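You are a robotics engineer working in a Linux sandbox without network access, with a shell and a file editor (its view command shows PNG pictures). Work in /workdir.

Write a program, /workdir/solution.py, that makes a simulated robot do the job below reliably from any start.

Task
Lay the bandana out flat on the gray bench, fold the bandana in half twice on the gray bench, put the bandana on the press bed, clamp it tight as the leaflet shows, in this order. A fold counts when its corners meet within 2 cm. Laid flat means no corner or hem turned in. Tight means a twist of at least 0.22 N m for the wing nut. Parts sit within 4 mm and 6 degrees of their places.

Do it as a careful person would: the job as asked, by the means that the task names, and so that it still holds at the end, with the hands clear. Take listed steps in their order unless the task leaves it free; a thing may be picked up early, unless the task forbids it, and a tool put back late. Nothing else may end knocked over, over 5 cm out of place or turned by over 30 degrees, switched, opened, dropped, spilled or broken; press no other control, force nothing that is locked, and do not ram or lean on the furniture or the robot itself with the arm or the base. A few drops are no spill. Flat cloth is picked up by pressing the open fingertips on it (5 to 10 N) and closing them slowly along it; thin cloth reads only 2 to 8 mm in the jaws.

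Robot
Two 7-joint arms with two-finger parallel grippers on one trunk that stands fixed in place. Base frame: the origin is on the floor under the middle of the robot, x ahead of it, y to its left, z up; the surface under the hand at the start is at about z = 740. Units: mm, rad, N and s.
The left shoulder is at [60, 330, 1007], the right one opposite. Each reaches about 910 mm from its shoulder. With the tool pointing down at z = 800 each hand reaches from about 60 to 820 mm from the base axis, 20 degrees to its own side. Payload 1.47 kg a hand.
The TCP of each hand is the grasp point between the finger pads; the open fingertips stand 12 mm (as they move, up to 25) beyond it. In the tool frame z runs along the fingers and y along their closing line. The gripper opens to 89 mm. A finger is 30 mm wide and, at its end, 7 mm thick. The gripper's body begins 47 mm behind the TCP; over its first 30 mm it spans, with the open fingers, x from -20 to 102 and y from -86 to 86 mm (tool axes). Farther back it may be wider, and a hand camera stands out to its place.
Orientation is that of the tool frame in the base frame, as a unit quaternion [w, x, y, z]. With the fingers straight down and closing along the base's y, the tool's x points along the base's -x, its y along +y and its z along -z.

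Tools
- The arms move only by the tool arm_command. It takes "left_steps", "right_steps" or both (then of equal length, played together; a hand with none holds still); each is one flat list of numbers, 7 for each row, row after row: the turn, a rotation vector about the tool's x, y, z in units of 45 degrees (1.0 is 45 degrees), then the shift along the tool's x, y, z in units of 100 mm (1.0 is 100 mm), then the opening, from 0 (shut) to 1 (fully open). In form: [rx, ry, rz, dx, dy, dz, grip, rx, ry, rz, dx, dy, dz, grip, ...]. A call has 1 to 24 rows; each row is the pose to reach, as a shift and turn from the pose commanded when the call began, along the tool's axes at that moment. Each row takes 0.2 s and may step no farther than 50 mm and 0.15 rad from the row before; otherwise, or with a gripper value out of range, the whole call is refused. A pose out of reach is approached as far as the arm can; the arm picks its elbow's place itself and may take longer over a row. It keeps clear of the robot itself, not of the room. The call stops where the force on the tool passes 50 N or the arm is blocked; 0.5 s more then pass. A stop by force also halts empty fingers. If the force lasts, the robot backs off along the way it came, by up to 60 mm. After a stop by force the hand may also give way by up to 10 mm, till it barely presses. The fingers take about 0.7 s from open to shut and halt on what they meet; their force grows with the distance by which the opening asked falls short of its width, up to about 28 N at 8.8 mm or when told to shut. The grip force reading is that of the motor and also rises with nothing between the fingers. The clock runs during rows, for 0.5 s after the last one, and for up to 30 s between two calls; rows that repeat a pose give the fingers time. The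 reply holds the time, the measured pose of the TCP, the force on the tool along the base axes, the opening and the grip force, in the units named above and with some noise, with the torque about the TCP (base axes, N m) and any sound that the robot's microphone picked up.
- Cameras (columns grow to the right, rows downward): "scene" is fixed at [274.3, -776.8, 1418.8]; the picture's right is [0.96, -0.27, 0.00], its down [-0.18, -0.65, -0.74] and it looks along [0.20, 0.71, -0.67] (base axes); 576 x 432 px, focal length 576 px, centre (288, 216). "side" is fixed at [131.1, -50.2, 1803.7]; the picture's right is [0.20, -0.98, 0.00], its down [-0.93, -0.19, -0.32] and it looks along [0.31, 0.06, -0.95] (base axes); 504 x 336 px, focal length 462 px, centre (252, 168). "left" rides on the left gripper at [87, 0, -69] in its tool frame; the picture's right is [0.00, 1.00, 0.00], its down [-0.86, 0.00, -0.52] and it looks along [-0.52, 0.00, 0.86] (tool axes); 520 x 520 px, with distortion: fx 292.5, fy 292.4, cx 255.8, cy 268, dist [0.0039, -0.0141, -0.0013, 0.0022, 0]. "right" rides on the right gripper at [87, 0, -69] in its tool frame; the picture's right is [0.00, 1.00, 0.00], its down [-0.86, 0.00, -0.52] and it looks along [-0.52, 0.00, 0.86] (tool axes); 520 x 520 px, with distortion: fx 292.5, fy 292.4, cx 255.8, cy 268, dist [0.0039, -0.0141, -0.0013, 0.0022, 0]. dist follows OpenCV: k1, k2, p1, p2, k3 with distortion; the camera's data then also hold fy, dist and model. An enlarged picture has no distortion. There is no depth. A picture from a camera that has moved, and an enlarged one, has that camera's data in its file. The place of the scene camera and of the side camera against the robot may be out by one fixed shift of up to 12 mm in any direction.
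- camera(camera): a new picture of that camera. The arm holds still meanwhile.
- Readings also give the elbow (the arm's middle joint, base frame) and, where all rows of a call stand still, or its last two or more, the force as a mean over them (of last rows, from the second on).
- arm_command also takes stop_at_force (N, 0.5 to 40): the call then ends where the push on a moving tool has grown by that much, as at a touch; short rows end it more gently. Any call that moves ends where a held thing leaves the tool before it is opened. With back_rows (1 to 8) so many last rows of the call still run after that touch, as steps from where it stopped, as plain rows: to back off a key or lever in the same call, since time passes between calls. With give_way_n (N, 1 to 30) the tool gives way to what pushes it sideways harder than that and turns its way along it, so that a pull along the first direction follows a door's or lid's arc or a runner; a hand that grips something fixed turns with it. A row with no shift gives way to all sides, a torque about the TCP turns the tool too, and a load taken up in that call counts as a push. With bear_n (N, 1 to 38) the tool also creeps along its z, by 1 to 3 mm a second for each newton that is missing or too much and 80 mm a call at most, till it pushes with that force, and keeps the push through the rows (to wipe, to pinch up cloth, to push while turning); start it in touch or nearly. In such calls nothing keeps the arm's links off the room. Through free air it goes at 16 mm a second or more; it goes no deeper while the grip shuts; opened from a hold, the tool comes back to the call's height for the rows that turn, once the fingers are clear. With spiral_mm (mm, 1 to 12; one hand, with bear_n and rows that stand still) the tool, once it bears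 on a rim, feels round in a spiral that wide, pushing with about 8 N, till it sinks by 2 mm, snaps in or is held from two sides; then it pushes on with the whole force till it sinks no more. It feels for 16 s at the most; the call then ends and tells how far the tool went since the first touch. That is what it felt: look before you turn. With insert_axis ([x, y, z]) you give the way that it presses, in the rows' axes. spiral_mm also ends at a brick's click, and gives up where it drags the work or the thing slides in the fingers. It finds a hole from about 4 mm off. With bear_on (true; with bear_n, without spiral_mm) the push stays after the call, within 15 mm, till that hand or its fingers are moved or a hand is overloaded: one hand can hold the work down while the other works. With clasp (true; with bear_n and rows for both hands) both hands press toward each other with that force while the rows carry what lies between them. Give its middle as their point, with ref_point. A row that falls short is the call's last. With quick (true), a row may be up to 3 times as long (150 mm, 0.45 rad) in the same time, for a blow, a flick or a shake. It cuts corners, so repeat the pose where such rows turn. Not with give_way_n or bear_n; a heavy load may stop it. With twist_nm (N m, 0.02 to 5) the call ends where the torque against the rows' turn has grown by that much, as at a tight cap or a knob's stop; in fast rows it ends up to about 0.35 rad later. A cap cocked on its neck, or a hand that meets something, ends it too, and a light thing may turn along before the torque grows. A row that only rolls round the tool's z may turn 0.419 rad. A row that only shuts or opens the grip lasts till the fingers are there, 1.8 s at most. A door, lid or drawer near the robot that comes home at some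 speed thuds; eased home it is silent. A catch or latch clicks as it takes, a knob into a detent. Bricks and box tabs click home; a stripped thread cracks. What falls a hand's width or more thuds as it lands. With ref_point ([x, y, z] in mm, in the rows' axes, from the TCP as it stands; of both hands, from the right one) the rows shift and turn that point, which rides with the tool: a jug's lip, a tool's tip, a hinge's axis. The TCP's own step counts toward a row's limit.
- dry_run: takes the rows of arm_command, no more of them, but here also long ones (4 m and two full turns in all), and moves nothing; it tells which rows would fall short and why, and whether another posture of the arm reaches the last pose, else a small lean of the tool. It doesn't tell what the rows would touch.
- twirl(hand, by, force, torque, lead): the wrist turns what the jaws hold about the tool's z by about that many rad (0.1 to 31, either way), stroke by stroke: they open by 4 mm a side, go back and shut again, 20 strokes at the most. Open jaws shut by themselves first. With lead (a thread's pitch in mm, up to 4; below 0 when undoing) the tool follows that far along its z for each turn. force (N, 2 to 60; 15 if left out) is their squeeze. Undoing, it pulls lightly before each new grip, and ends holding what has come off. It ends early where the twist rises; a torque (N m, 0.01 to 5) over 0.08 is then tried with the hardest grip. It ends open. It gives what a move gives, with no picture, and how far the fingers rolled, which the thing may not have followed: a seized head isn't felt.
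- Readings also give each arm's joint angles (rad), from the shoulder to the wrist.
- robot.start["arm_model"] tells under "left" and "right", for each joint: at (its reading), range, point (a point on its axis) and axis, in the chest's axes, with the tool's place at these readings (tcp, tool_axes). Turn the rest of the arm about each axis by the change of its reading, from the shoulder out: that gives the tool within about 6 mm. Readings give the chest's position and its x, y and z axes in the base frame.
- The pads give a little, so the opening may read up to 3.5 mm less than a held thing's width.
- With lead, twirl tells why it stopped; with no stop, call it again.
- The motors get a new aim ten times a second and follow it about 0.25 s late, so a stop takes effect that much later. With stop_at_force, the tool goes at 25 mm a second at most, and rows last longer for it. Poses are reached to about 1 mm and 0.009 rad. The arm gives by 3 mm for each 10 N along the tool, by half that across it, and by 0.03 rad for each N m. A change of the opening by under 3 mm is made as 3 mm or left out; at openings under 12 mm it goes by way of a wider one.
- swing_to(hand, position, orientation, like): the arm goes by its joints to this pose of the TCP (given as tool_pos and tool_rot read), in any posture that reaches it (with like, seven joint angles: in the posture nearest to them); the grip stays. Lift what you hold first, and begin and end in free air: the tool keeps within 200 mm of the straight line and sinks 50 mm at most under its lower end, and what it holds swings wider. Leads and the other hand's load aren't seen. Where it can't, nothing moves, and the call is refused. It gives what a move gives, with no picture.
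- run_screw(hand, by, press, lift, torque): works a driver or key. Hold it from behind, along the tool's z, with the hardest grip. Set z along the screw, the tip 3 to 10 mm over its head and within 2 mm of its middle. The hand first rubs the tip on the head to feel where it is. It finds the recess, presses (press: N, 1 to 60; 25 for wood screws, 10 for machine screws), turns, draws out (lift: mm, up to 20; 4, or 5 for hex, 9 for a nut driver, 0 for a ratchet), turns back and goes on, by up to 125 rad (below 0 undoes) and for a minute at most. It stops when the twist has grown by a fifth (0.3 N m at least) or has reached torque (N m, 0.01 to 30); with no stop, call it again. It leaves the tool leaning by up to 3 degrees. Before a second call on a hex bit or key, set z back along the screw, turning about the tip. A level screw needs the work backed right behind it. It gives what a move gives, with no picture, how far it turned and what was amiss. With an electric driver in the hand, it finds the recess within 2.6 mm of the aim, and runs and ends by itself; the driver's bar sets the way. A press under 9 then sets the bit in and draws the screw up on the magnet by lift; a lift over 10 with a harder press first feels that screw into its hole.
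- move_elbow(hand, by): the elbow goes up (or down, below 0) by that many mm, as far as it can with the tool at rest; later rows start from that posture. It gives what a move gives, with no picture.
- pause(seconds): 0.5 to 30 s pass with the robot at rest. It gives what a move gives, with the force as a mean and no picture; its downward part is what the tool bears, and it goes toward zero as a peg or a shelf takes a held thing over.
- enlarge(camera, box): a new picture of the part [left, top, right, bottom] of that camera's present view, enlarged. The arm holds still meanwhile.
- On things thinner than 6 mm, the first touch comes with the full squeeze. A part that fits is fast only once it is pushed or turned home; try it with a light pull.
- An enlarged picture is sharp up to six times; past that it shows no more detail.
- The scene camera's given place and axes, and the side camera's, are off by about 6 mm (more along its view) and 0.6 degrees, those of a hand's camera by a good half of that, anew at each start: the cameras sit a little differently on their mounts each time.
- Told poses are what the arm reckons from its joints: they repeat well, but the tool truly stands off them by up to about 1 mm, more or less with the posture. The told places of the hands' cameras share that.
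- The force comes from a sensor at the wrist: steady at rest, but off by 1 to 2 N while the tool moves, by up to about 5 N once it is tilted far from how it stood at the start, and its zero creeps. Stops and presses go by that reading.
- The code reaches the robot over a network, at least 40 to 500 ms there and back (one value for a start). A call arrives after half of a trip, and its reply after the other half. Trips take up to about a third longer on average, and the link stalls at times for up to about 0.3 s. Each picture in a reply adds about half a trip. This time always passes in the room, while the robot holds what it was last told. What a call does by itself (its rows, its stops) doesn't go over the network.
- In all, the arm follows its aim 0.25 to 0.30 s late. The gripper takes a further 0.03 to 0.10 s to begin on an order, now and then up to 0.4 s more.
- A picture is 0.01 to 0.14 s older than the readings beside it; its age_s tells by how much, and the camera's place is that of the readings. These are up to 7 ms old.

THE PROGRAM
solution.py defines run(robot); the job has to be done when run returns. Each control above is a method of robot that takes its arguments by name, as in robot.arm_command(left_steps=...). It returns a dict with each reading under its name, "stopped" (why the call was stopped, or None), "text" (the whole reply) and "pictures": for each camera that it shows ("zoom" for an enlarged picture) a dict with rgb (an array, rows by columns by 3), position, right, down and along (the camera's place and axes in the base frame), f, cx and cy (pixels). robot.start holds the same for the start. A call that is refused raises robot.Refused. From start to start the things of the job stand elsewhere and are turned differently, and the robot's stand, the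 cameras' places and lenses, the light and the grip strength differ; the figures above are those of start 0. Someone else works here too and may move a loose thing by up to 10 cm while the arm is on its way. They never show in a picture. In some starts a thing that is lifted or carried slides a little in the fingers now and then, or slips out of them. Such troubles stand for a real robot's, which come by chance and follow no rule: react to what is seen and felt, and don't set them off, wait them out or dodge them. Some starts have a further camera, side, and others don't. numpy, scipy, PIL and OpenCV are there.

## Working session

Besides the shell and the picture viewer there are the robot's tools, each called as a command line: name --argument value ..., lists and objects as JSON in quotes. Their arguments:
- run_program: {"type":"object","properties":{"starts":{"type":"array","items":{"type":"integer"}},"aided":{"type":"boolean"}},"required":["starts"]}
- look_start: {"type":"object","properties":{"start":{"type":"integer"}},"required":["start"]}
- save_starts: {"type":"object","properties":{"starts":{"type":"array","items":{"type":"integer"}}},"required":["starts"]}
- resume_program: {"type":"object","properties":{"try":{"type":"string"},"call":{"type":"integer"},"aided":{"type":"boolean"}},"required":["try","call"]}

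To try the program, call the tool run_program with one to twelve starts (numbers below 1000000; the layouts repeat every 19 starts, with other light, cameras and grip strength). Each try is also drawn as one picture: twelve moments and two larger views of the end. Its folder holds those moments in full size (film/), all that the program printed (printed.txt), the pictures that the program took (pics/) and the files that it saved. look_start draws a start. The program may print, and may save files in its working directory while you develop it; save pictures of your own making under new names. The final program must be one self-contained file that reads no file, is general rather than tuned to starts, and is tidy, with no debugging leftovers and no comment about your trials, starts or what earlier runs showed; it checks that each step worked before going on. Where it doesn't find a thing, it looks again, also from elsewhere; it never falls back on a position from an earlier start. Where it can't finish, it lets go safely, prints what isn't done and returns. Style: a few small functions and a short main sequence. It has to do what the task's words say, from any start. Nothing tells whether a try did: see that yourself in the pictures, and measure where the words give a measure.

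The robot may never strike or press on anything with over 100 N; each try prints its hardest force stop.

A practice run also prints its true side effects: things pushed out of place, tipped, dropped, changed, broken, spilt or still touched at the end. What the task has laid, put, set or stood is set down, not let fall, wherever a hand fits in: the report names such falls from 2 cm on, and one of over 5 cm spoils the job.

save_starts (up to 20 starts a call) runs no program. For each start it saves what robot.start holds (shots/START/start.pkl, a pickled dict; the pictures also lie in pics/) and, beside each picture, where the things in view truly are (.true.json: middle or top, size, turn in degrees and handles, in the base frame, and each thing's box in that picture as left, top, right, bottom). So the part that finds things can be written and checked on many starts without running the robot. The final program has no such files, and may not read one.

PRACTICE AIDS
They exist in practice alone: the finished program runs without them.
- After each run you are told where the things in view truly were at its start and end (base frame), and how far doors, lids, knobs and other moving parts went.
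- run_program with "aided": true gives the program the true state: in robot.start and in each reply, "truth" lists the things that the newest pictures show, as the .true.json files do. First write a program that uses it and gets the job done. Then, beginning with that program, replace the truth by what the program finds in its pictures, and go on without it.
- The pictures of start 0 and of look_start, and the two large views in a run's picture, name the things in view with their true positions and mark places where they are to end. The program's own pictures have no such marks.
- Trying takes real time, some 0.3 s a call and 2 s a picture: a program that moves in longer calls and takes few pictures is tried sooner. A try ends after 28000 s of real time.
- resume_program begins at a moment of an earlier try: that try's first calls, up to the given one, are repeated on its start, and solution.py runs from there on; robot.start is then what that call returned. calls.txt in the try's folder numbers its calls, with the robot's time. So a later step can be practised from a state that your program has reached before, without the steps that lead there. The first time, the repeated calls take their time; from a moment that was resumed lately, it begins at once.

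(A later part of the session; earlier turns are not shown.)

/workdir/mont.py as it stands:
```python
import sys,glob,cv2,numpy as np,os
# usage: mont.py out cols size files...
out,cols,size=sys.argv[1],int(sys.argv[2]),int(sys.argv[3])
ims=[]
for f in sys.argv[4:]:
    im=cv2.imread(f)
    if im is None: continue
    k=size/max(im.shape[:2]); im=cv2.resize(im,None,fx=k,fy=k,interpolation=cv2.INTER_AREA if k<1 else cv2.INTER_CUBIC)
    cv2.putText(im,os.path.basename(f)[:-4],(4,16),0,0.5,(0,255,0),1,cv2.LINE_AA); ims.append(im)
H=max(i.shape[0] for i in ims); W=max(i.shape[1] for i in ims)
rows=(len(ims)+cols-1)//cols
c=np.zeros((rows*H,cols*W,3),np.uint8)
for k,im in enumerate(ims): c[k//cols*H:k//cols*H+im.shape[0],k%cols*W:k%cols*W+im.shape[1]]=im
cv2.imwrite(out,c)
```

```bash
cd /workdir && cat e.py && cat src/z_debug.py && cat sum.sh show.sh
```

```text
DEBUG_CLOTH = False; CAP = 1100
def job(robot):
    arms = Arms(robot)
    three = arms.at['right'][0] < 650
    press = np.array([483., -285] if three else [533., -185]); shop = Shop(arms, press)
    shop.studs = [np.array(s) for s in ([[342.8, -285.4], [622.9, -285.6]] if three else [[392.7, -184.9], [672.6, -185.1]])]
    arms.lens_shift = {'left': np.array([3.9, -0.9, 0] if three else [-2.1, 5.2, 0]), 'right': np.array([0.2, -0.4, 0] if three else [-4.5, -1.1, 0])}
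    arms.at['right'][6] = arms.at['left'][6] = 40; shop.busy = 'right'; shop.mounted = list(shop.studs); z = 793.7
    for end in (0, 1): shop.fit('washer', [115, 555], end, z + 16)
    shop.sits('bar', None, z)
    first = shop.fit('nut', [-130, 650], 0, z + 18); arms.go('right', but(first, dz=40))
    shop.fit('nut', [230, 650], 1, z + 18)
    step = 23 if three else 9
    turn_nut(arms, 12, 0.3, step); arms.grip('right', 22, 48); arms.go('right', but(arms.at['right'], dz=40))
    shop.hop('right', first, 860); turn_nut(arms, 12, 0.3, step); arms.grip('right', 22, 48); arms.go('right', but(arms.at['right'], dz=40))
    arms.go('right', pose(shop.goal(None) + [0, 130], 830, -270, WIDE, -50)); arms.picture('right')

# ---- debug layer
import time as _t, pickle as _pk, traceback as _tb
np.set_printoptions(precision=1, suppress=True, linewidth=200)
def log(*a):
    with open('log.txt', 'a') as f: print(*a, file=f)
class Spy:
    def __init__(s, r): s.r = r; s.start = r.start; s.Refused = r.Refused; s.n = 0; s.truth = r.start.get('truth') or []; s.t0 = _t.time()
    def __getattr__(s, name):
        def call(**kw):
            try: r = getattr(s.r, name)(**kw)
            except s.r.Refused as e:
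                log('REFUSED', name, e); raise
            s.n += 1
            if _t.time() - s.t0 > CAP and not getattr(s, 'capped', 0): s.capped = 1; raise SystemError('time cap')
            hs = [h for h in HANDS if h + '_steps' in kw or kw.get('hand') == h]
            if r.get('pictures'):
                s.truth = r.get('truth') or []
                p = list(r['pictures'].values())[0]
                ok, jpg = cv2.imencode('.png', p['rgb'])
                _pk.dump(({**p, 'rgb': None}, s.truth, kw, jpg.tobytes() if False else None), open('p%03d.pkl' % s.n, 'wb'))
                cv2.imwrite('p%03d.png' % s.n, p['rgb'][..., ::-1])
                c = s.thing('bandana')
                log(s.n, 'pic', kw['camera'][0], *([np.int32(c[0]['own_corners']).tolist(), c[0]['lies_open'], c[0]['top_z']] if c and DEBUG_CLOTH else []))
            elif 'clock' in r:
                extra = [l for l in r['text'].split('\n') if not l.startswith(('left_', 'right_', 'chest', 'clock', 'left joints', 'right joints'))]
                opt = {k: v for k, v in kw.items() if k not in ('left_steps', 'right_steps', 'position', 'orientation', 'like', 'hand')}
                log(s.n, name[:5], r['clock'], '%ds' % (_t.time() - s.t0), opt or '', *[f"{h[0]}{r[h+'_tool_pos']} F{r[h+'_wrist_force']} T{r[h+'_torque'][2]} w{r[h+'_width']} q{np.round(r[h+'_joint angles'],1)[[1,2,6]]} e{int(r[h+'_elbow'][2])}" for h in hs], ' | '.join(extra)[:200])
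            return r
        return call
    def thing(s, name): return [t for t in s.truth if t['name'] == name]
DEBUG_CLOTH = True
CAP = 1500
def dump(name, img): cv2.imwrite(name + '.png', np.clip(img, 0, 255).astype(np.uint8)[..., ::-1])
def show_cloth(yard, outline, found=(), grips=None, tag='c'):
    plan, spy = yard.plan, yard.arms.robot
    im = np.ascontiguousarray(plan.rgb.clip(0, 255).astype(np.uint8)); px = lambda p: tuple(np.int32(np.round((np.array(p[:2]) - plan.origin) * plan.scale)).tolist())
    for p in outline[::3]: cv2.circle(im, px(p), 0, (0, 0, 255), -1)
    for c in found:
        cv2.circle(im, px(c.xy), 5, (0, 255, 0), 1); cv2.putText(im, '%.1f' % c.score, px(c.xy - 22 * c.inward - [12, -4]), 0, 0.6, (0, 255, 0), 2)
    for h, p in (grips or {}).items(): cv2.line(im, px(p[:2] - 15 * way(p[3])), px(p[:2] + 15 * way(p[3])), (255, 0, 255), 3); cv2.putText(im, h[0], px(p[:2] - 40 * way(p[3])), 0, 0.7, (255, 0, 255), 2)
    t = spy.thing('bandana')
    for k, p in enumerate(t[0]['own_corners'] if t else []):
        q = plan.picture.on_level(plan.picture.pixel(p), plan.z)
        cv2.circle(im, px(q), 3, (255, 0, 0), -1); cv2.putText(im, str(k), px(q + [5, 5]), 0, 0.5, (255, 0, 0), 1)
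    cv2.putText(im, '%s %.2f' % (getattr(yard, 'how', ''), area(outline) / CLOTH ** 2), (400, 560), 0, 1, (255, 255, 0), 2); yard.how = ''; dump('%s%03d' % (tag, spy.n), im[70:-70, 70:-70])
    _pk.dump((outline, t), open('%s%03d.pkl' % (tag, spy.n), 'wb'))
MODEL = {'left': {'at': [1.24826, -0.57561, -0.84317, 2.17608, -0.42534, 1.38771, -2.56773], 'range': [[-3.05433, 3.05433], [-2.02458, 2.05949], [-3.05433, 3.05433], [-0.05236, 3.15905], [-3.05433, 3.05433], [-1.65806, 3.10669], [-3.05433, 3.05433]], 'point': [[60.0, 330.0, 0.0], [60.0, 330.0, 0.0], [9.5, 481.3, 245.8], [55.9, 465.9, 264.8], [366.9, 302.9, 272.7], [366.9, 302.9, 272.7], [430.8, 261.5, 175.9]], 'axis': [[0.0, 0.0, -1.0], [0.9485, 0.3169, 0.0], [0.1725, -0.5163, -0.8389], [0.4323, 0.8049, -0.4065], [-0.826, 0.5343, 0.1796], [0.543, 0.8397, -0.0006], [-0.0018, 0.0019, 1.0]], 'slides': [False, False, False, False, False, False, False], 'tcp': [431.1, 261.2, 26.1], 'tool_axes': [[-1.0, 0.0002, -0.0018], [0.0002, 1.0, -0.0019], [0.0018, -0.0019, -1.0]]}, 'right': {'at': [0.97442, -0.18151, -0.45326, 1.96524, -0.08133, 1.34094, -2.59618], 'range': [[-3.05433, 3.05433], [-2.02458, 2.05949], [-3.05433, 3.05433], [-0.05236, 3.15905], [-3.05433, 3.05433], [-1.65806, 3.10669], [-3.05433, 3.05433]], 'point': [[60.0, -330.0, 0.0], [60.0, -330.0, 0.0], [30.3, -373.7, 288.2], [75.4, -348.3, 296.7], [378.7, -171.3, 293.8], [378.7, -171.3, 293.8], [443.6, -131.8, 196.8]], 'axis': [[0.0, 0.0, 1.0], [-0.8273, 0.5617, 0.0], [-0.1014, -0.1493, 0.9836], [-0.5019, 0.8613, 0.079], [0.832, 0.5058, -0.2281], [-0.5195, 0.8545, -0.0001], [-0.0002, -0.0003, -1.0]], 'slides': [False, False, False, False, False, False, False], 'tcp': [443.6, -131.8, 47.0], 'tool_axes': [[-1.0, -0.0009, 0.0002], [-0.0009, 1.0, -0.0003], [-0.0002, -0.0003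, -1.0]]}}
def run(robot):
    if 'arm_model' not in robot.start: robot.start['arm_model'] = MODEL
    try: job(Spy(robot))
    except Exception: log(_tb.format_exc()); print('exception, see log')
def resumed(robot):
    arms = Arms(robot)
    p = arms.at['left']; cam = p[:3] + axes(p) @ LENS
    press = np.array([cam[0] + 15, cam[1] - 310])
    yard = Yard(arms, press); log('press', press)
    return arms, yard
def corner_log(tag, spy):
    t = spy.thing('bandana')
    if t:
        c = np.array(t[0]['own_corners']); d = np.linalg.norm(c[:, None] - c[None], axis=2)
        log('CORNERS', tag, np.int32(c).tolist(), 'd01 %.0f d23 %.0f d03 %.0f d12 %.0f max %.0f top %.0f' % (d[0, 1], d[2, 3], d[0, 3], d[1, 2], d.max(), t[0]['top_z']))
STARTS = {0: [431, 261], 1: [446, 346], 2: [438, 468], 3: [403, 229], 4: [389, 366], 5: [427, 414], 6: [427, 425], 7: [430, 444], 8: [412, 491], 9: [436, 470], 10: [391, 248], 11: [484, 371], 12: [487, 400], 13: [472, 362], 14: [476, 242], 15: [396, 239], 16: [483, 420], 17: [503, 266], 18: [366, 282]}
def which(robot): return min(STARTS, key=lambda i: norm(np.array(STARTS[i]) - robot.start['left_tool_pos'][:2]))
def truth_log(spy, name):
    log('TRUTH', name, [(t['centre'], t['yaw'], t['tilt']) for t in spy.thing(name)])
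def clear_cloth(arms, press):
    yard = Yard(arms, press); xy = yard.look().mean(0)
    arms.travel({'left': yard.rest('left')})
    arms.go('right', pose(xy, 900, -180, WIDE), pose(xy, 830, -180, WIDE)); arms.touch('right', 95, 8, 4); arms.grip('right', 0, 0)
    arms.go('right', pose(xy, 1150, -180, 0), pose(press + [-20, -290], 1150, -180, 0), pose(press + [-20, -290], 780, -180, 0), pose(press + [-20, -290], 780, -180, WIDE))
    arms.grip('right', WIDE, WIDE); arms.go('right', but(arms.at['right'], z=950))
def begin(robot):
    arms = Arms(robot)
    for h in HANDS: arms.swing(h, pose((420, 300 * SIDE[h]), 1050, 180 * SIDE[h], WIDE))
    press, ang = find_press(arms); log('press', press, ang)
    return arms, press, ang
#!/bin/bash
# sum.sh regex [nth-last]: one line per start
cd /workdir; n=$(ls runs | cut -d_ -f1 | sort -u | tail -${2:-1} | head -1)
for d in $(ls -dv runs/${n}_*); do echo "${d#runs/}: $(grep -E "$1" $d/log.txt | cut -c1-${W:-60} | tr '\n' ';')"; done
#!/bin/bash
# show.sh cols size pattern [nth-last batch]
cd /workdir; n=$(ls runs | cut -d_ -f1 | sort -u | tail -${4:-1} | head -1)
python3 mont.py v/a.png $1 $2 $(for d in $(ls -dv runs/${n}_*); do ls -v $d/$3.png; done)
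```

```bash
cd /workdir && cat src/c_cloth.py && cat src/d_see.py
```

```text
# ---------------------------------------------------------------- seeing the cloth

CLOTH = 330.0


def find_press(arms):
    for spot in ((480, -235), (440, -50), (400, -450)):
        arms.go('right', view_pose(spot, 490, -180))
        plan = Plan(arms.picture('right'), spot, 420, BENCH + 16)
        lit = plan.seen & (plan.light > 0.3 * np.percentile(plan.light[plan.seen], 80))
        for outline in plan.outlines(morph(lit & (plan.warmth < np.median(plan.warmth[lit]) - 0.25), cv2.MORPH_OPEN, 5)):
            middle, length, width, angle = box_of(outline)
            if abs(length - 320) < 25 and abs(width - 230) < 25:
                return middle, nearest(angle, 0)
    raise Trouble('the press is not to be seen')


def cloth_mask(plan, region, bench):
    """What is warmer and lighter than the bare bench in a region, or glares."""
    bare = region & plan.seen & (plan.rgb[..., 0] < 240) & (abs(plan.warmth - bench) < 0.05)
    lighter = np.log(plan.light / np.median(plan.light[bare]))
    warm = (plan.warmth - np.median(plan.warmth[bare]) + 0.17 * np.maximum(lighter, -0.2) > 0.062) & (lighter > -0.6)
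    return morph(plan.seen & (warm | (plan.rgb[..., 0] > 248)), cv2.MORPH_OPEN, 3)


class Yard:
    """The free part of the bench beside the press, where the cloth is worked."""

    def __init__(self, arms, press):
        self.arms, self.press = arms, press
        self.middle = np.array([np.clip(press[0] - 15, 430, 510), press[1] + 310])
        self.taken = None

    def rest(self, h):
        return pose(self.middle + [-40, 310 * SIDE[h]], 960, 270 * SIDE[h], WIDE)

    def has_room(self, h, p):
        """Whether the hand reaches a pose upright and keeps off the press's studs."""
        studs = (np.array([[x, 0, 0] for x in (-140, 140)]) + np.r_[self.press - p[:2], 0]) @ axes(p)
        return abs(self.arms.chain[h].leaning(p)[4:6]).max() < 7 and not ((abs(studs[:, 0] - 42) < 82) & (abs(studs[:, 1]) < 85)).any()

    def survey(self, plan, others, light):
        """Notes what else is cloth-coloured, and how far the free bench goes toward the robot and away from it."""
        self.taken = morph(morph(others, cv2.MORPH_CLOSE, 15), cv2.MORPH_DILATE, 9)
        strip, x = abs(plan.grid[:, 0, 1] - self.middle[1]) < 170, plan.grid[0, :, 0]
        free = ((plan.light[strip] > 0.5 * light).mean(axis=0) > 0.5) & (self.taken[strip].sum(axis=0) < 10)
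        self.edge = max(x[~free & (x < self.middle[0] - 150)], default=x[0])
        self.near = max(self.edge + 10, 240)
        self.far = min([*x[~free & (x > self.middle[0] + 150)] - 4, self.near + 440, 700])
        log('free', self.edge, self.near, self.far, self.press)

    def look(self):
        """The cloth's outline."""
        arms = self.arms
        arms.travel({'left': view_pose(self.middle, 520, 180), 'right': self.rest('right')})
        plan = Plan(arms.picture('left'), self.middle, 320)
        inner = (abs(plan.grid - self.middle) < 185).all(axis=2) & plan.seen
        if self.taken is None:
            self.bench = np.percentile(plan.warmth[inner & (plan.rgb[..., 0] < 240)], 20)
            mask = cloth_mask(plan, inner, self.bench)
            outline = max(plan.outlines(mask), key=lambda o: (plan.fill(o) & inner).sum())
            self.survey(plan, mask & ~plan.fill(outline), np.median(plan.light[inner]))
        free = ~self.taken & (plan.grid[..., 0] > self.edge + 5) & (abs(plan.grid - self.middle) < [260, 200]).all(axis=2)
        outline = max(plan.outlines(cloth_mask(plan, free, self.bench) & ~self.taken), key=lambda o: (plan.fill(o) & inner).sum())
        near = morph(plan.fill(outline), cv2.MORPH_DILATE, 13) & ~self.taken
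        plan = Plan(arms.close_up('left', np.c_[outline, np.full(len(outline), BENCH)], 14), self.middle, 320)
        self.plan = plan
        return even(plan.outlines(cloth_mask(plan, free & ~near, self.bench) & near)[0])


def even(outline):
    """An outline smoothed, anticlockwise, with a point every millimetre."""
    if cv2.contourArea(np.float32(outline), True) < 0:
        outline = outline[::-1]
    ring = np.mean([np.roll(outline, k, axis=0) for k in range(-2, 3)], axis=0)
    ring = np.vstack([ring, ring[:1]])
    run = np.r_[0, np.cumsum(np.linalg.norm(np.diff(ring, axis=0), axis=1))]
    return np.stack([np.interp(np.arange(0, run[-1]), run, ring[:, k]) for k in (0, 1)], axis=1)


class Corner:
    """A pointed place of an outline, rated by how much it looks like one of the cloth's own corners."""

    def __init__(self, outline, i):
        arms = [outline[(i + s * np.arange(len(outline) // 2)) % len(outline)] for s in (1, -1)]
        self.edges = [unit(a[18:26].mean(0) - a[4:10].mean(0)) for a in arms]
        bases = [a[4:26].mean(0) for a in arms]
        self.angle = np.degrees(np.arccos(np.clip(self.edges[0] @ self.edges[1], -1, 1)))
        self.inward = unit(self.edges[0] + self.edges[1])
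        self.xy, self.index = outline[i], i
        try:
            tip = bases[0] + self.edges[0] * np.linalg.solve(np.c_[self.edges[0], -self.edges[1]], bases[1] - bases[0])[0]
        except np.linalg.LinAlgError:
            tip = self.xy - 50 * self.inward
        self.blunt = norm(tip - self.xy) * np.sin(np.radians(self.angle / 2))
        self.straight = [straight_length(a) for a in arms]
        square = fade(abs(self.angle - 90), 7, 25) * fade(self.blunt, 2, 6) * (1 - 0.7 * fade(min(self.straight), 25, 80))
        self.score = max(square, 0.5 * fade(self.angle, 65, 100))


def fade(value, full, none):
    return float(np.clip((none - value) / (none - full), 0, 1))


def straight_length(points):
    for n in range(15, len(points), 5):
        part = points[4:n] - points[4]
        along = unit(part[-1])
        if abs(part @ [along[1], -along[0]]).max() > 1.5 + 0.025 * n:
            return n - 5
    return len(points)


def corners_of(outline):
    ahead, back = np.roll(outline, -12, axis=0) - outline, outline - np.roll(outline, 12, axis=0)
    bend = np.degrees(np.arctan2(back[:, 0] * ahead[:, 1] - back[:, 1] * ahead[:, 0], (back * ahead).sum(1)))
    peak = np.max([np.roll(bend, k) for k in range(-12, 13)], axis=0)
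    return sorted((Corner(outline, i) for i in np.flatnonzero((bend == peak) & (bend > 42))), key=lambda c: -c.score)


# ---------------------------------------------------------------- handling the cloth

def yaws_along(arms, h, xy, direction):
    """The yaws along a direction that the wrist can take at a place."""
    low, high = arms.yaw_range(h, xy)
    return [y for y in nearest(direction, (low + high) / 2) + np.array([-180, 0, 180]) if low < y < high]


def pinch(arms, goals, centre):
    """Presses open fingertips on the cloth and shuts them along it; tells whether all these hands hold it."""
    arms.travel({h: but(p, z=BENCH + 110) for h, p in goals.items()}, {h: but(p, z=BENCH + 18) for h, p in goals.items()})
    for attempt in range(4):
        arms.travel({h: but(p, z=BENCH + 1) for h, p in goals.items()}, stop_at_force=8)
        arms.play([{h: but(arms.at[h], grip=p[6] * k) for h, p in goals.items()} for k in np.linspace(1, 0, 7)], bear_n=6 + attempt)
        log('PINCH', attempt, [(round(p[6]), arms.width[h]) for h, p in goals.items()])
        goals = {h: but(p, xy=p[:2] + 6 * unit(centre - p[:2]), grip=p[6] + 10) for h, p in goals.items() if h not in holding(arms, goals)}
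        if not goals:
            return True
        arms.travel({h: but(arms.at[h], dz=15) for h in goals}, *3 * [{h: but(p, z=arms.at[h][2] + 15) for h, p in goals.items()}])
    return False


def holding(arms, hands):
    return [h for h in hands if arms.width[h] > 0.9]


def let_go(arms, hands, grip=30.0):
    opened = {h: but(arms.at[h], grip=grip) for h in hands}
    arms.travel(opened, opened, opened, {h: but(p, z=max(p[2], BENCH + 130)) for h, p in opened.items()})


def shake(arms, poses):
    arms.travel(*({h: but(p, xy=p[:2] + [dx, 0], dz=dz) for h, p in poses.items()} for dx, dz in ((45, 15), (-45, 0), (45, 15), (-45, 0), (0, 0))),
                step=130, turn=15, quick=True)


def trail(yard, h):
    """Hangs the cloth from the hand that holds it and lays it out lengthwise."""
    arms, mirror, yaw = yard.arms, np.array([1, SIDE[h]]), 135 * SIDE[h]
    start, end = yard.middle + mirror * [-140, 140], yard.middle + mirror * [135, -125]
    top = pose(start + mirror * [25, -25], BENCH + 440, yaw, 0)
    arms.go(h, but(arms.at[h], dz=60), top, step=45)
    shake(arms, {h: top})
    arms.go(h, top, but(top, xy=start, dz=-10), pose(start + mirror * [45, -45], BENCH + 365, yaw, 0), pose(end, BENCH + 8, yaw, 0), step=35)
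    let_go(arms, [h])


def drag_out(yard, outline, corners):
    arms = yard.arms
    for c in sorted(corners, key=lambda c: -norm(c.xy - outline.mean(0)) - 20 * c.score):
        xy = c.xy + 24 * c.inward
        grips = [pose(xy, BENCH, y, 44) for y in yaws_along(arms, 'left', xy, heading(c.inward))]
        for grip in sorted(grips, key=lambda p: abs(p[3] - 200)):
            if yard.has_room('left', grip):
                return trail(yard, 'left') if pinch(arms, {'left': grip}, outline.mean(0)) else let_go(arms, ['left'])


def side_by_side(middle, span, direction, z, yaws):
    return {h: pose(middle + SIDE[h] * span / 2 * way(direction), z, yaws[h], 0) for h in HANDS}


def grips_for(yard, places, ridges, opening=44):
    """Poses for pinching two places at once, with the most room between the arms; None if there is too little."""
    arms, options = yard.arms, []
    for order in ((0, 1), (1, 0)):
        direction = nearest(heading(places[order[0]] - places[order[1]]), 90, 360)
        if not -25 < direction < 205:
            continue
        choices = [[pose(places[k], BENCH, y, opening) for y in yaws_along(arms, h, places[k], ridges[k])
                    if abs(y - direction + 90 - 180 * SIDE[h]) < 160] for h, k in zip(HANDS, order)]
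        for left, right in ((a, b) for a in choices[0] for b in choices[1]):
            if yard.has_room('left', left) and yard.has_room('right', right):
                grips = {'left': left, 'right': right}
                outward = (way(right[3]) - way(left[3])) @ unit(left[:2] - right[:2])
                options.append((min(arms.gap(grips), 60) + 10 * outward, arms.gap(grips), grips))
    options = [o for o in options if o[1] > 5]
    return max(options, key=lambda o: o[0])[2] if options else None


def spread(yard, grips, centre):
    """Pinches two places, pulls the cloth taut between them and lays it down."""
    arms = yard.arms
    if not pinch(arms, grips, centre):
        return let_go(arms, HANDS)
    line = grips['left'][:2] - grips['right'][:2]
    middle, span, direction = (grips['left'][:2] + grips['right'][:2]) / 2, norm(line), nearest(heading(line), 90, 360)
    ahead = np.array([1 if (middle - centre) @ way(direction - 90) > -15 else -1, 0])
    yaws = {h: min((90 * SIDE[h], 270 * SIDE[h]), key=lambda y: abs(y - 90 - grips[h][3] + direction)) for h in HANDS}
    hang, high = yard.middle - 60 * ahead, BENCH + 365
    legs = [side_by_side(middle + (hang - middle) * k, span - 15, direction + (90 - direction) * k, BENCH + 60 + (high - BENCH - 60) * k,
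                         {h: grips[h][3] + (yaws[h] - grips[h][3]) * k for h in HANDS}) for k in (0, 0.33, 0.67, 1)]
    log('gaps', [round(arms.gap(l)) for l in legs], yaws, ahead)
    arms.travel(*legs)
    arms.travel(side_by_side(hang, 430, 90, high, yaws), stop_at_force=1.5)
    span = norm(arms.at['left'][:2] - arms.at['right'][:2]) - 4
    log('span', span)
    shake(arms, side_by_side(hang, span - 8, 90, high, yaws))
    held = holding(arms, HANDS)
    if len(held) < 2:
        arms.travel({h: yard.rest(h) for h in HANDS if h not in held})
        return held and trail(yard, held[0])
    lay_down(yard, span, yaws, ahead[0])


def lay_down(yard, span, yaws, sign):
    """Draws the hanging cloth out over the bench, away from the robot or toward it, and smooths the pinches out."""
    arms, skew = yard.arms, np.degrees(np.arccos(min(1, 340 / span)))
    first = max(yard.edge - 50, 205) if sign > 0 else yard.far
    length = abs((yard.far if sign > 0 else yard.near) - first) - 32 - span / 2 * np.sin(np.radians(skew))

    def at(x, z, grip=0.0):
        poses = side_by_side(np.array([first + sign * x, yard.middle[1]]), span, 90 - skew * np.clip(x / length * 1.3 - 0.3, 0, 1), BENCH + z, yaws)
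        return {h: but(p, grip=grip) for h, p in poses.items()}
    high = min(330, length + 20)
    arms.travel(at(0, high), at(0, high - 15), at(0, high - 30), at(20, high - 70), at(high - 110, 65), at(length - 27, 22), at(length - 45, 3), step=28)
    z = np.mean([arms.at[h][2] for h in HANDS]) - BENCH
    arms.play([at(length - 45 + 45 * k, z, 50 * k) for k in np.linspace(0, 1, 7)], bear_n=3)
    arms.travel({h: but(arms.at[h], dz=130) for h in HANDS})


def is_flat(outline):
    middle, length, width, angle = box_of(outline)
    tips = [middle + a * length / 2 * way(angle) + b * width / 2 * way(angle + 90) for a in (-1, 1) for b in (-1, 1)]
    missing = max(np.linalg.norm(outline - tip, axis=1).min() for tip in tips)
    log('box %.0f %.0f area %.3f miss %.0f' % (length, width, area(outline) / CLOTH ** 2, missing))
    return area(outline) > 0.96 * CLOTH ** 2 and missing < 18


def pairs_of(outline, corners, held):
    """Pairs of corners to lift the cloth by, each with how much the edge between them looks like a hem; the best first."""
    found = []
    for a, b in ((a, b) for a in corners for b in corners if norm(a.xy - b.xy) > 215):
        length, along = norm(b.xy - a.xy), unit(b.xy - a.xy)
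        edge = outline[np.arange(a.index, a.index + (b.index - a.index) % len(outline)) % len(outline)]
        bulge = np.percentile(abs((edge - a.xy) @ [along[1], -along[0]]), 85)
        hem = fade(bulge, 3, 40) * fade(length, CLOTH + 12, CLOTH + 60) * (1 - 0.6 * fade(length, CLOTH - 80, CLOTH - 15))
        again = all(min(norm(c.xy - xy) for xy in held) < 55 for c in (a, b))
        score = hem * (0.6 + a.score + b.score) + 0.2 * fade(abs(length - CLOTH), 30, 150) * (0.5 + a.score + b.score) + 0.1 * abs(along[1])
        found.append((score * (0.5 if again else 1), hem, a, b))
    return sorted(found, key=lambda f: -f[0])


def pair_grips(yard, hem, a, b):
    along = unit(b.xy - a.xy)
    inside = np.array([-along[1], along[0]])
    places, ridges = [], []
    for c, s in ((a, 1), (b, -1)):
        square = hem > 0.2 and c.angle > 70
        places.append(c.xy + (17 * s * along + 28 * inside if square else 24 * c.inward))
        ridges.append(heading(along if square or c.angle > 100 else c.inward))
    return grips_for(yard, places, ridges)


def lay_flat(yard):
    arms, areas = yard.arms, []
    for attempt in range(8):
        held = [arms.at[h][:2] for h in HANDS]
        outline = yard.look()
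        corners = corners_of(outline)
        if is_flat(outline):
            show_cloth(yard, outline, corners)
            return outline
        areas.append(area(outline) / CLOTH ** 2)
        stuck = len(areas) > 3 and max(areas[-3:]) < min(max(areas[:-3]) + 0.02, 0.7)
        pairs = pairs_of(outline, corners, held) if areas[-1] > 0.24 and not stuck else []
        log('pairs', [(round(float(s), 2), round(h, 2), a.xy.round().tolist(), b.xy.round().tolist()) for s, h, a, b in pairs[:3]])
        grips = next(filter(None, (pair_grips(yard, *pair[1:]) for pair in pairs)), None)
        show_cloth(yard, outline, corners, grips)
        if grips:
            spread(yard, grips, outline.mean(0))
        else:
            areas = []
            drag_out(yard, outline, corners)
    outline = yard.look(); show_cloth(yard, outline, corners_of(outline)); is_flat(outline)
    return outline


def fold(yard, outline, direction, single=False):
    """Lifts the cloth by its middle line, so that the halves hang together, and lays it down again."""
    arms = yard.arms
    middle, _, _, angle = box_of(outline)
    along = way(nearest(angle, direction, 90))
    low, high = np.percentile((outline - middle) @ along, [12, 88])
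    across = np.array([-along[1], along[0]])
    middle = middle + along * (low + high) / 2 + across * np.mean(np.percentile((outline - middle) @ across, [10, 90]) * 0)
    grips = grips_for(yard, [middle + s * ((high - low) / 2 - 21) * along for s in (-1, 1)], 2 * [heading(along)], 48)
    show_cloth(yard, outline, (), grips)
    line = grips['left'][:2] - grips['right'][:2]
    direction, span = nearest(heading(line), 90, 360), norm(line)
    if single:
        grips, span = {'right': but(grips['right'], xy=middle, grip=56)}, 0
    if not pinch(arms, grips, middle):
        raise Trouble('no grip')
    square = 90 * round(direction / 90)
    ahead = way(90 - square if square != 180 else -90)

    def at(x, z, lean, grip=0.0):
        poses = side_by_side(yard.middle + x * ahead, span, square, BENCH + z, {h: grips.get(h, grips['right'])[3] + square - direction for h in HANDS})
        return {h: but(poses[h], grip=grip, roll=lean * np.sign(way(poses[h][3] - 90) @ ahead)) for h in grips}
    arms.travel({h: but(arms.at[h], z=BENCH + 190, grip=0) for h in grips}, at(-150, 185, 0), at(-150, 180, 10), at(-150, 170, 20), step=25)
    log('held', [arms.width[h] for h in grips]); arms.picture('right')
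    arms.travel(at(-130, 148, 25), at(-35, 50, 25), at(30, 18, 25), at(70, 9, 25), at(70, 9, 25), at(70, 9, 25, 24), at(70, 9, 25, 24), at(70, 9, 25, 24), at(100, 65, 25, 24), at(100, 130, 0, 24), step=28)


# ---------------------------------------------------------------- seeing the parts

def circle(diameter):
    return diameter / 2 * np.exp(2j * np.pi * np.linspace(0, 1, 49))


def mirrored(*points):
    line = np.array([complex(x, y) for x, y in points])
    return [line, line.conj()]


LYING = [*mirrored((-7.5, 8), (-5.6, 13), (5, 19.3), (9, 18.5), (10.5, 17), (10.2, 12), (8.8, 10.8), (1, 7.2)),
         *mirrored((-10.5, 0), (-10.5, 8), (1, 8), (1, 0))]
STANDING = [circle(16), circle(9), *mirrored((1.6, 7.5), (1.6, 20), (-1.6, 20), (-1.6, 7.5))]
TOPPLED = [circle(16), circle(8), *mirrored((0, 8), (0, 13), (5, 19))]
# Outlines from above, as lines in the complex plane; a lying nut's wings point along the real axis.
SHAPES = {'stud': [[circle(6), circle(8)]], 'peg': [[circle(11.2), circle(13.4)]], 'hole': [[circle(8.2), circle(9.4)]],
          'collar': [[circle(21), circle(8.4)]], 'washer': [[circle(23), circle(8.8)]], 'puck': [[circle(36.4), circle(13.6)]],
          'plate': [mirrored((-153, 0), (-153, 13), (-61, 13), (0, 63), (61, 13), (153, 13), (153, 0))],
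          'bar': [mirrored((-156, 0), (-156, 14), (156, 14), (156, 0))], 'nut': [LYING, STANDING, TOPPLED]}
TURNS = {'nut': range(0, 360, 8), 'plate': range(-90, 90, 2), 'bar': range(-90, 90, 2)}


def edge_field(plan, blur):
    """Direction of the edges, as a doubled angle, and how distinct they are."""
    smooth = cv2.GaussianBlur(np.log(plan.rgb.clip(0, 255) + 20), (0, 0), blur)
    slope = cv2.Sobel(smooth, cv2.CV_32F, 1, 0) + 1j * cv2.Sobel(smooth, cv2.CV_32F, 0, 1)
    power, inside = (abs(slope) ** 2).sum(axis=2), morph(plan.seen, cv2.MORPH_ERODE, 11)
    field = -(slope ** 2).sum(axis=2) / (power + 12 * np.median(power[inside]) + 1e-3) * inside
    return np.float32(np.dstack([field.real, field.imag]))


def stencil(lines, factor):
    half = int(max(abs(line).max() for line in lines) * abs(factor)) + 2
    kernel, total = np.zeros((2 * half + 1, 2 * half + 1), complex), 0
    for line in lines:
        steps = np.diff(line * factor)
        points = (line[:-1] * factor + steps * np.linspace(0, 1, 200)[:, None]) + half * (1 + 1j)
        np.add.at(kernel, (np.int32(points.imag + 0.5), np.int32(points.real + 0.5)), steps ** 2 / abs(steps) / 200)
        total += abs(steps).sum()
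    return np.float32(np.dstack([kernel.real, kernel.imag]) / total)


class Match:
    """The best fit of a kind of part in a plan."""

    def __init__(self, plan, kind, allowed=1.0, sizes=(1.0,)):
        field, self.score = edge_field(plan, 0.5 + 0.25 * plan.scale), -1.0
        for shape in SHAPES[kind]:
            for angle in TURNS.get(kind, [0]):
                for size in sizes:
                    kernel = stencil(shape, plan.scale * size * np.exp(1j * np.radians(angle)))
                    padded = cv2.copyMakeBorder(field, *4 * [len(kernel) // 2], cv2.BORDER_CONSTANT)
                    scores = cv2.GaussianBlur(cv2.matchTemplate(padded, kernel, cv2.TM_CCORR), (0, 0), 0.25 * plan.scale) * allowed
                    scores *= 0.85 if shape is TOPPLED else 1
                    _, score, _, pixel = cv2.minMaxLoc(scores)
                    if score > self.score:
                        self.score, self.xy, self.shape, self.angle, self.size = score, plan.xy(pixel), shape, angle, size
```

```bash
cd /workdir && cat e_fold2.py e_full.py e_asm2.py m7.py
```

```text
def frame(outline):
    middle, length, width, angle = box_of(outline); along = way(nearest(angle, 0)); out = np.array([-along[1], along[0]])
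    side = (outline[abs((outline - middle) @ along) < 35] - middle) @ out
    ends = (outline[abs((outline - middle) @ out) < 55] - middle) @ along
    middle = middle + along * (np.median(ends[ends > 0]) + np.median(ends[ends < 0])) / 2
    return middle + out * np.median(side[side > 0]), middle + out * np.median(side[side < 0]), along, out
def fold2(yard, outline, lift=70, o=64, mid=40, hover=5, inset=12):
    arms = yard.arms
    hem, spine, along, out = frame(outline)
    g = pose(spine + out * 16, BENCH, nearest(heading(out), -270), 52)
    l = pose(hem - out * inset, BENCH + hover, nearest(heading(out), 270), o)
    rise = lambda w: np.interp(w, [0, 24, 44, 60, 76, 89], [0, 0.5, 2.5, 5, 9, 13])
    arms.travel({'left': but(l, xy=hem + out * 60, dz=150)}); pinch(arms, {'right': g}, hem)
    arms.go('left', but(l, dz=60), but(l, dz=-rise(o)), step=20)
    r = but(arms.at['right'], grip=0)
    arms.play([{'left': but(l, grip=w, dz=-rise(w), xy=l[:2] - out * 12 * k), 'right': but(r, dz=k * lift)} for k, w in zip(np.linspace(0, 1, 10), np.linspace(o, mid, 10))])
    arms.picture('left', (106, 100, 406, 400)); corner_log('cone', arms.robot)
    arms.play([{'left': but(l, grip=w, dz=-rise(w), xy=l[:2] - out * 12)} for w in np.r_[np.linspace(mid, 0, 6), 0]])
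    log('RESULT', arms.width, arms.gap({})); arms.picture('left', (106, 100, 406, 400)); corner_log('shut', arms.robot)
    span = norm(hem - spine) - 16 - inset - 2
    def at(x, z, lean, grip=0.0):
        poses = side_by_side(yard.middle + [x, 0], span, 90, BENCH + z, {h: 270 * SIDE[h] for h in HANDS})
        return {h: but(poses[h], grip=grip, roll=lean * np.sign(way(poses[h][3] - 90)[0])) for h in HANDS}
    arms.travel({h: but(arms.at[h], z=BENCH + 100, grip=0) for h in HANDS}, at(-40, 190, 0), at(-150, 185, 0), step=25)
    log('held', arms.width); arms.picture('left', (106, 100, 406, 400)); corner_log('hang', arms.robot)
    arms.travel(at(-150, 160, 10), at(-150, 140, 20), at(-130, 123, 25), at(-45, 45, 25), at(20, 18, 25), at(50, 10, 25), step=28)
    arms.travel(at(50, 10, 25, 24), at(50, 10, 25, 24), at(50, 10, 25, 24), at(90, 65, 25, 24), at(90, 130, 0, 24), step=28)
def job(robot):
    arms, yard = resumed(robot)
    outline = yard.look(); corner_log('before', robot)
    fold2(yard, outline)
    outline = yard.look(); corner_log('after', robot); is_flat(outline)
    middle = box_of(outline)[0]
    arms.go('left', pose(middle + [0, 40], BENCH + 60, 270, WIDE, 20)); arms.picture('left', (76, 0, 436, 360))
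def job(robot):
    arms = Arms(robot)
    for h in HANDS: arms.swing(h, pose((420, 300 * SIDE[h]), 1050, 180 * SIDE[h], WIDE))
    press, ang = find_press(arms); log('press', press, ang)
    yard = Yard(arms, press)
    outline = lay_flat(yard)
    if area(outline) < 0.85 * CLOTH ** 2: return
    fold(yard, outline, 0)
    outline = yard.look(); is_flat(outline)
    fold(yard, outline, 90, single=press[0] > 460)
    outline = yard.look(); is_flat(outline); show_cloth(yard, outline)
DEBUG_CLOTH = False; CAP = 1750
def washers(shop):
    arms = shop.arms; h = 'right'; rng = np.random.default_rng(which(arms.robot))
    shop.mounted += [shop.press + [x, 685] for x in (-85, 85)]
    shop.bring('washer', shop.press + [115, 555], shop.spot, [])
    xy = shop.spot
    while _t.time() - arms.robot.t0 < 1400:
        m = shop.closer(h, 'washer', xy, 742)
        if not m or norm(m.xy - shop.spot) > 40: shop.bring('washer', xy, shop.spot, []); xy = shop.spot; continue
        xy = m.xy; t = min(arms.robot.thing('steel washer'), key=lambda t: norm(t['centre'][:2] - xy))
        rel, press, asked = rng.choice([15, 15, 0]), rng.choice([2, 6, 18]), rng.choice([1.0, 0.6, 0.3, 1.5, 24])
        yaw = nearest(t['yaw'] + rel, rng.choice([-90, -135, -180]), 30); asked = max(0, (23.1 if rel else 23.9) - asked)
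        shop.hop(h, pose(xy, 747, yaw, 29), 0); arms.touch(h, 14, 3, 2); p = arms.at[h].copy()
        arms.play([{h: but(p, grip=w)} for w in (29, 29, 29, 29, asked, asked, asked)], bear_n=float(press))
        q, f, w, ff = arms.at[h].copy(), arms.force[h][2], arms.width[h], arms.reply['right_finger_force']
        ok = arms.go(h, but(q, dz=8), step=4) and arms.width[h] > 21; w2 = arms.width[h]
        ok = ok and arms.go(h, but(q, dz=30), but(q, dz=30, xy=q[:2] + [40, 0]), but(q, dz=30), but(q, dz=30), but(q, dz=5)); w3, ff3 = arms.width[h], arms.reply['right_finger_force']
        arms.close_up(h, [arms.at[h][:3]]); z = min(arms.robot.thing('steel washer') or [{'centre': [0, 0, 0]}], key=lambda t: norm(t['centre'][:2] - xy))
        if ok: arms.touch(h, 12, 2.5, 1.5)
        log('WASHER', 'OK' if z['centre'][2] > 743.5 and w3 > 21 else '--', 'rel', rel, 'yaw', yaw, 'press', press, 'asked %.1f' % asked, 'shut %.1f F %.1f w %.1f ff %.0f -> %.1f %.1f ff %.0f' % (q[2], f, w, ff, w2, w3, ff3), z['centre'][2], z.get('tilt'))
        arms.grip(h, 29, 29); arms.go(h, but(arms.at[h], dz=8))
def job(robot):
    arms, press, ang = begin(robot)
    shop = Shop(arms, press)
    clear_cloth(arms, press)
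    shop.studs = [shop.calibrate('right', 'stud', press + s * 140 * way(ang), STUD_TOP) for s in (-1, 1)]
    h, c = shop.search('collar', press + [-85, 685]); shop.calibrate('left', 'collar', c.xy, c.z)
    if which(robot) in (6, 9, 15, 1): return washers(shop)
    shop.bring('plate', press + [0, 615], shop.spot, [])
    for end in (0, 1): shop.fit('collar', [0, 685], end, BED, press + [-130, 180])
    z = shop.fit('plate', [0, 260], None, BED + 6, there=True)
    z = shop.fit('puck', [-125, 555], None, z + 14)
    z = shop.fit('bar', [0, 750], None, z + 18)
    if which(robot) != 0:
        for end in (0, 1): shop.fit('washer', [115, 555], end, z + 16)
        shop.sits('bar', None, z)
    first = shop.fit('nut', [-130, 650], 0, z + 18); arms.go('right', but(first, dz=40))
    shop.fit('nut', [230, 650], 1, z + 18)
    step = 23 if which(robot) == 0 else 9
    turn_nut(arms, 12, 0.3, step); arms.grip('right', 22, 48); arms.go('right', but(arms.at['right'], dz=40))
    shop.hop('right', first, 860); turn_nut(arms, 12, 0.3, step); arms.grip('right', 22, 48); arms.go('right', but(arms.at['right'], dz=40))
    arms.go('right', pose(shop.goal(None) + [0, 130], 830, -270, WIDE, -50)); arms.picture('right')
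import pickle, json, numpy as np
exec(open('src/a_base.py').read()); exec(open('src/d_see.py').read()); exec(open('src/e_parts.py').read())
np.set_printoptions(precision=1, suppress=True, linewidth=200)
for i in (0, 5, 8, 9, 11, 14, 16):
    st = pickle.load(open('shots/%d/start.pkl' % i, 'rb'))
    th = {}
    for c in ('scene','side','left','right'):
        try:
            for t in json.load(open('shots/%d/pics/000_%s.true.json' % (i, c)))['things']: th.setdefault(t['name'], set()).add(tuple(t.get('centre', t.get('top'))))
        except FileNotFoundError: pass
    press = np.array(list(th['press bed'])[0][:2]); a = Arms(type('R', (), {'start': st})); ch = a.chain['left']
    print(i, press)
    for w in th['steel washer']:
        p = slanted(w, 750, 165, 30); print('  pick', w, int(ch.stretch(p)), ch.posture(p))
    for s in (-1, 1):
        stud = press + [140 * s, 0]; p = slanted(stud, 812, heading(stud - ch.shoulder[:2]) + 180, 0)
        print('  mount', int(ch.stretch(p)), ch.posture(p), 'gap', int(a.gap({'left': p, 'right': pose(press + [-40, -260], 900, -90, 40)})))
```

resume_program --try "031_start3" --call 230 --aided true

```text
start 3: the program ran to its end; ended at 592 s after 40 calls; force stops 0; side effects: none; picture: runs/032_start3/film.png
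truly, at the start (base frame, mm): bandana middle [487.0, 83.0, 767.0], its own corners [[382.0, 121.0, 741.0], [480.0, 81.0, 741.0], [556.0, 15.0, 741.0], [483.0, 125.0, 792.0]], 16% lying open; gray bench top [668.0, 40.0, 740.0], turned -90.0 degrees; press bed top [483.0, -285.0, 756.0], turned -90.0 degrees; diamond resist plate middle [483.0, 330.0, 770.0], turned -90.0 degrees; pressure puck middle [358.0, 270.0, 757.0], turned -90.0 degrees; clamp bar middle [515.0, 496.0, 757.0], turned 103.0 degrees; stop collar middle [398.0, 400.0, 757.0], turned -90.0 degrees; steel washer middle [568.0, 270.0, 757.0], turned -90.0 degrees; stop collar middle [568.0, 400.0, 757.0], turned -90.0 degrees; steel washer middle [628.0, 270.0, 757.0], turned -90.0 degrees; wing nut middle [308.0, 307.0, 756.0], turned 86.0 degrees; wing nut middle [765.0, 291.0, 748.0], turned 41.0 degrees; shibori press middle [483.0, -285.0, 782.0], turned -90.0 degrees; press parts board middle [483.0, 365.0, 750.0], turned -90.0 degrees; press leaflet middle [792.0, -1.0, 873.0], turned -82.0 degrees
truly, at the end (base frame, mm): bandana middle [474.0, -571.0, 766.0], its own corners [[362.0, -541.0, 741.0], [479.0, -586.0, 741.0], [523.0, -642.0, 741.0], [474.0, -540.0, 801.0]], 15% lying open; gray bench top [668.0, 40.0, 740.0], turned -90.0 degrees; press bed top [483.0, -285.0, 756.0], turned -90.0 degrees; diamond resist plate middle [484.0, -285.0, 777.0], turned -90.0 degrees; pressure puck middle [484.0, -285.0, 784.0], turned -91.0 degrees; clamp bar middle [483.0, -285.0, 801.0], turned 90.0 degrees; stop collar middle [624.0, -285.0, 760.0], turned -90.0 degrees; steel washer middle [343.0, -248.0, 758.0], turned -179.0 degrees; stop collar middle [343.0, -284.0, 760.0], turned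 -129.0 degrees; steel washer middle [442.0, -15.0, 741.0], turned -122.0 degrees; wing nut middle [308.0, 309.0, 756.0], turned 86.0 degrees; wing nut middle [765.0, 291.0, 748.0], turned 41.0 degrees; shibori press middle [483.0, -285.0, 782.0], turned -90.0 degrees; press leaflet middle [792.0, -1.0, 873.0], turned -82.0 degrees
exception, see log
```

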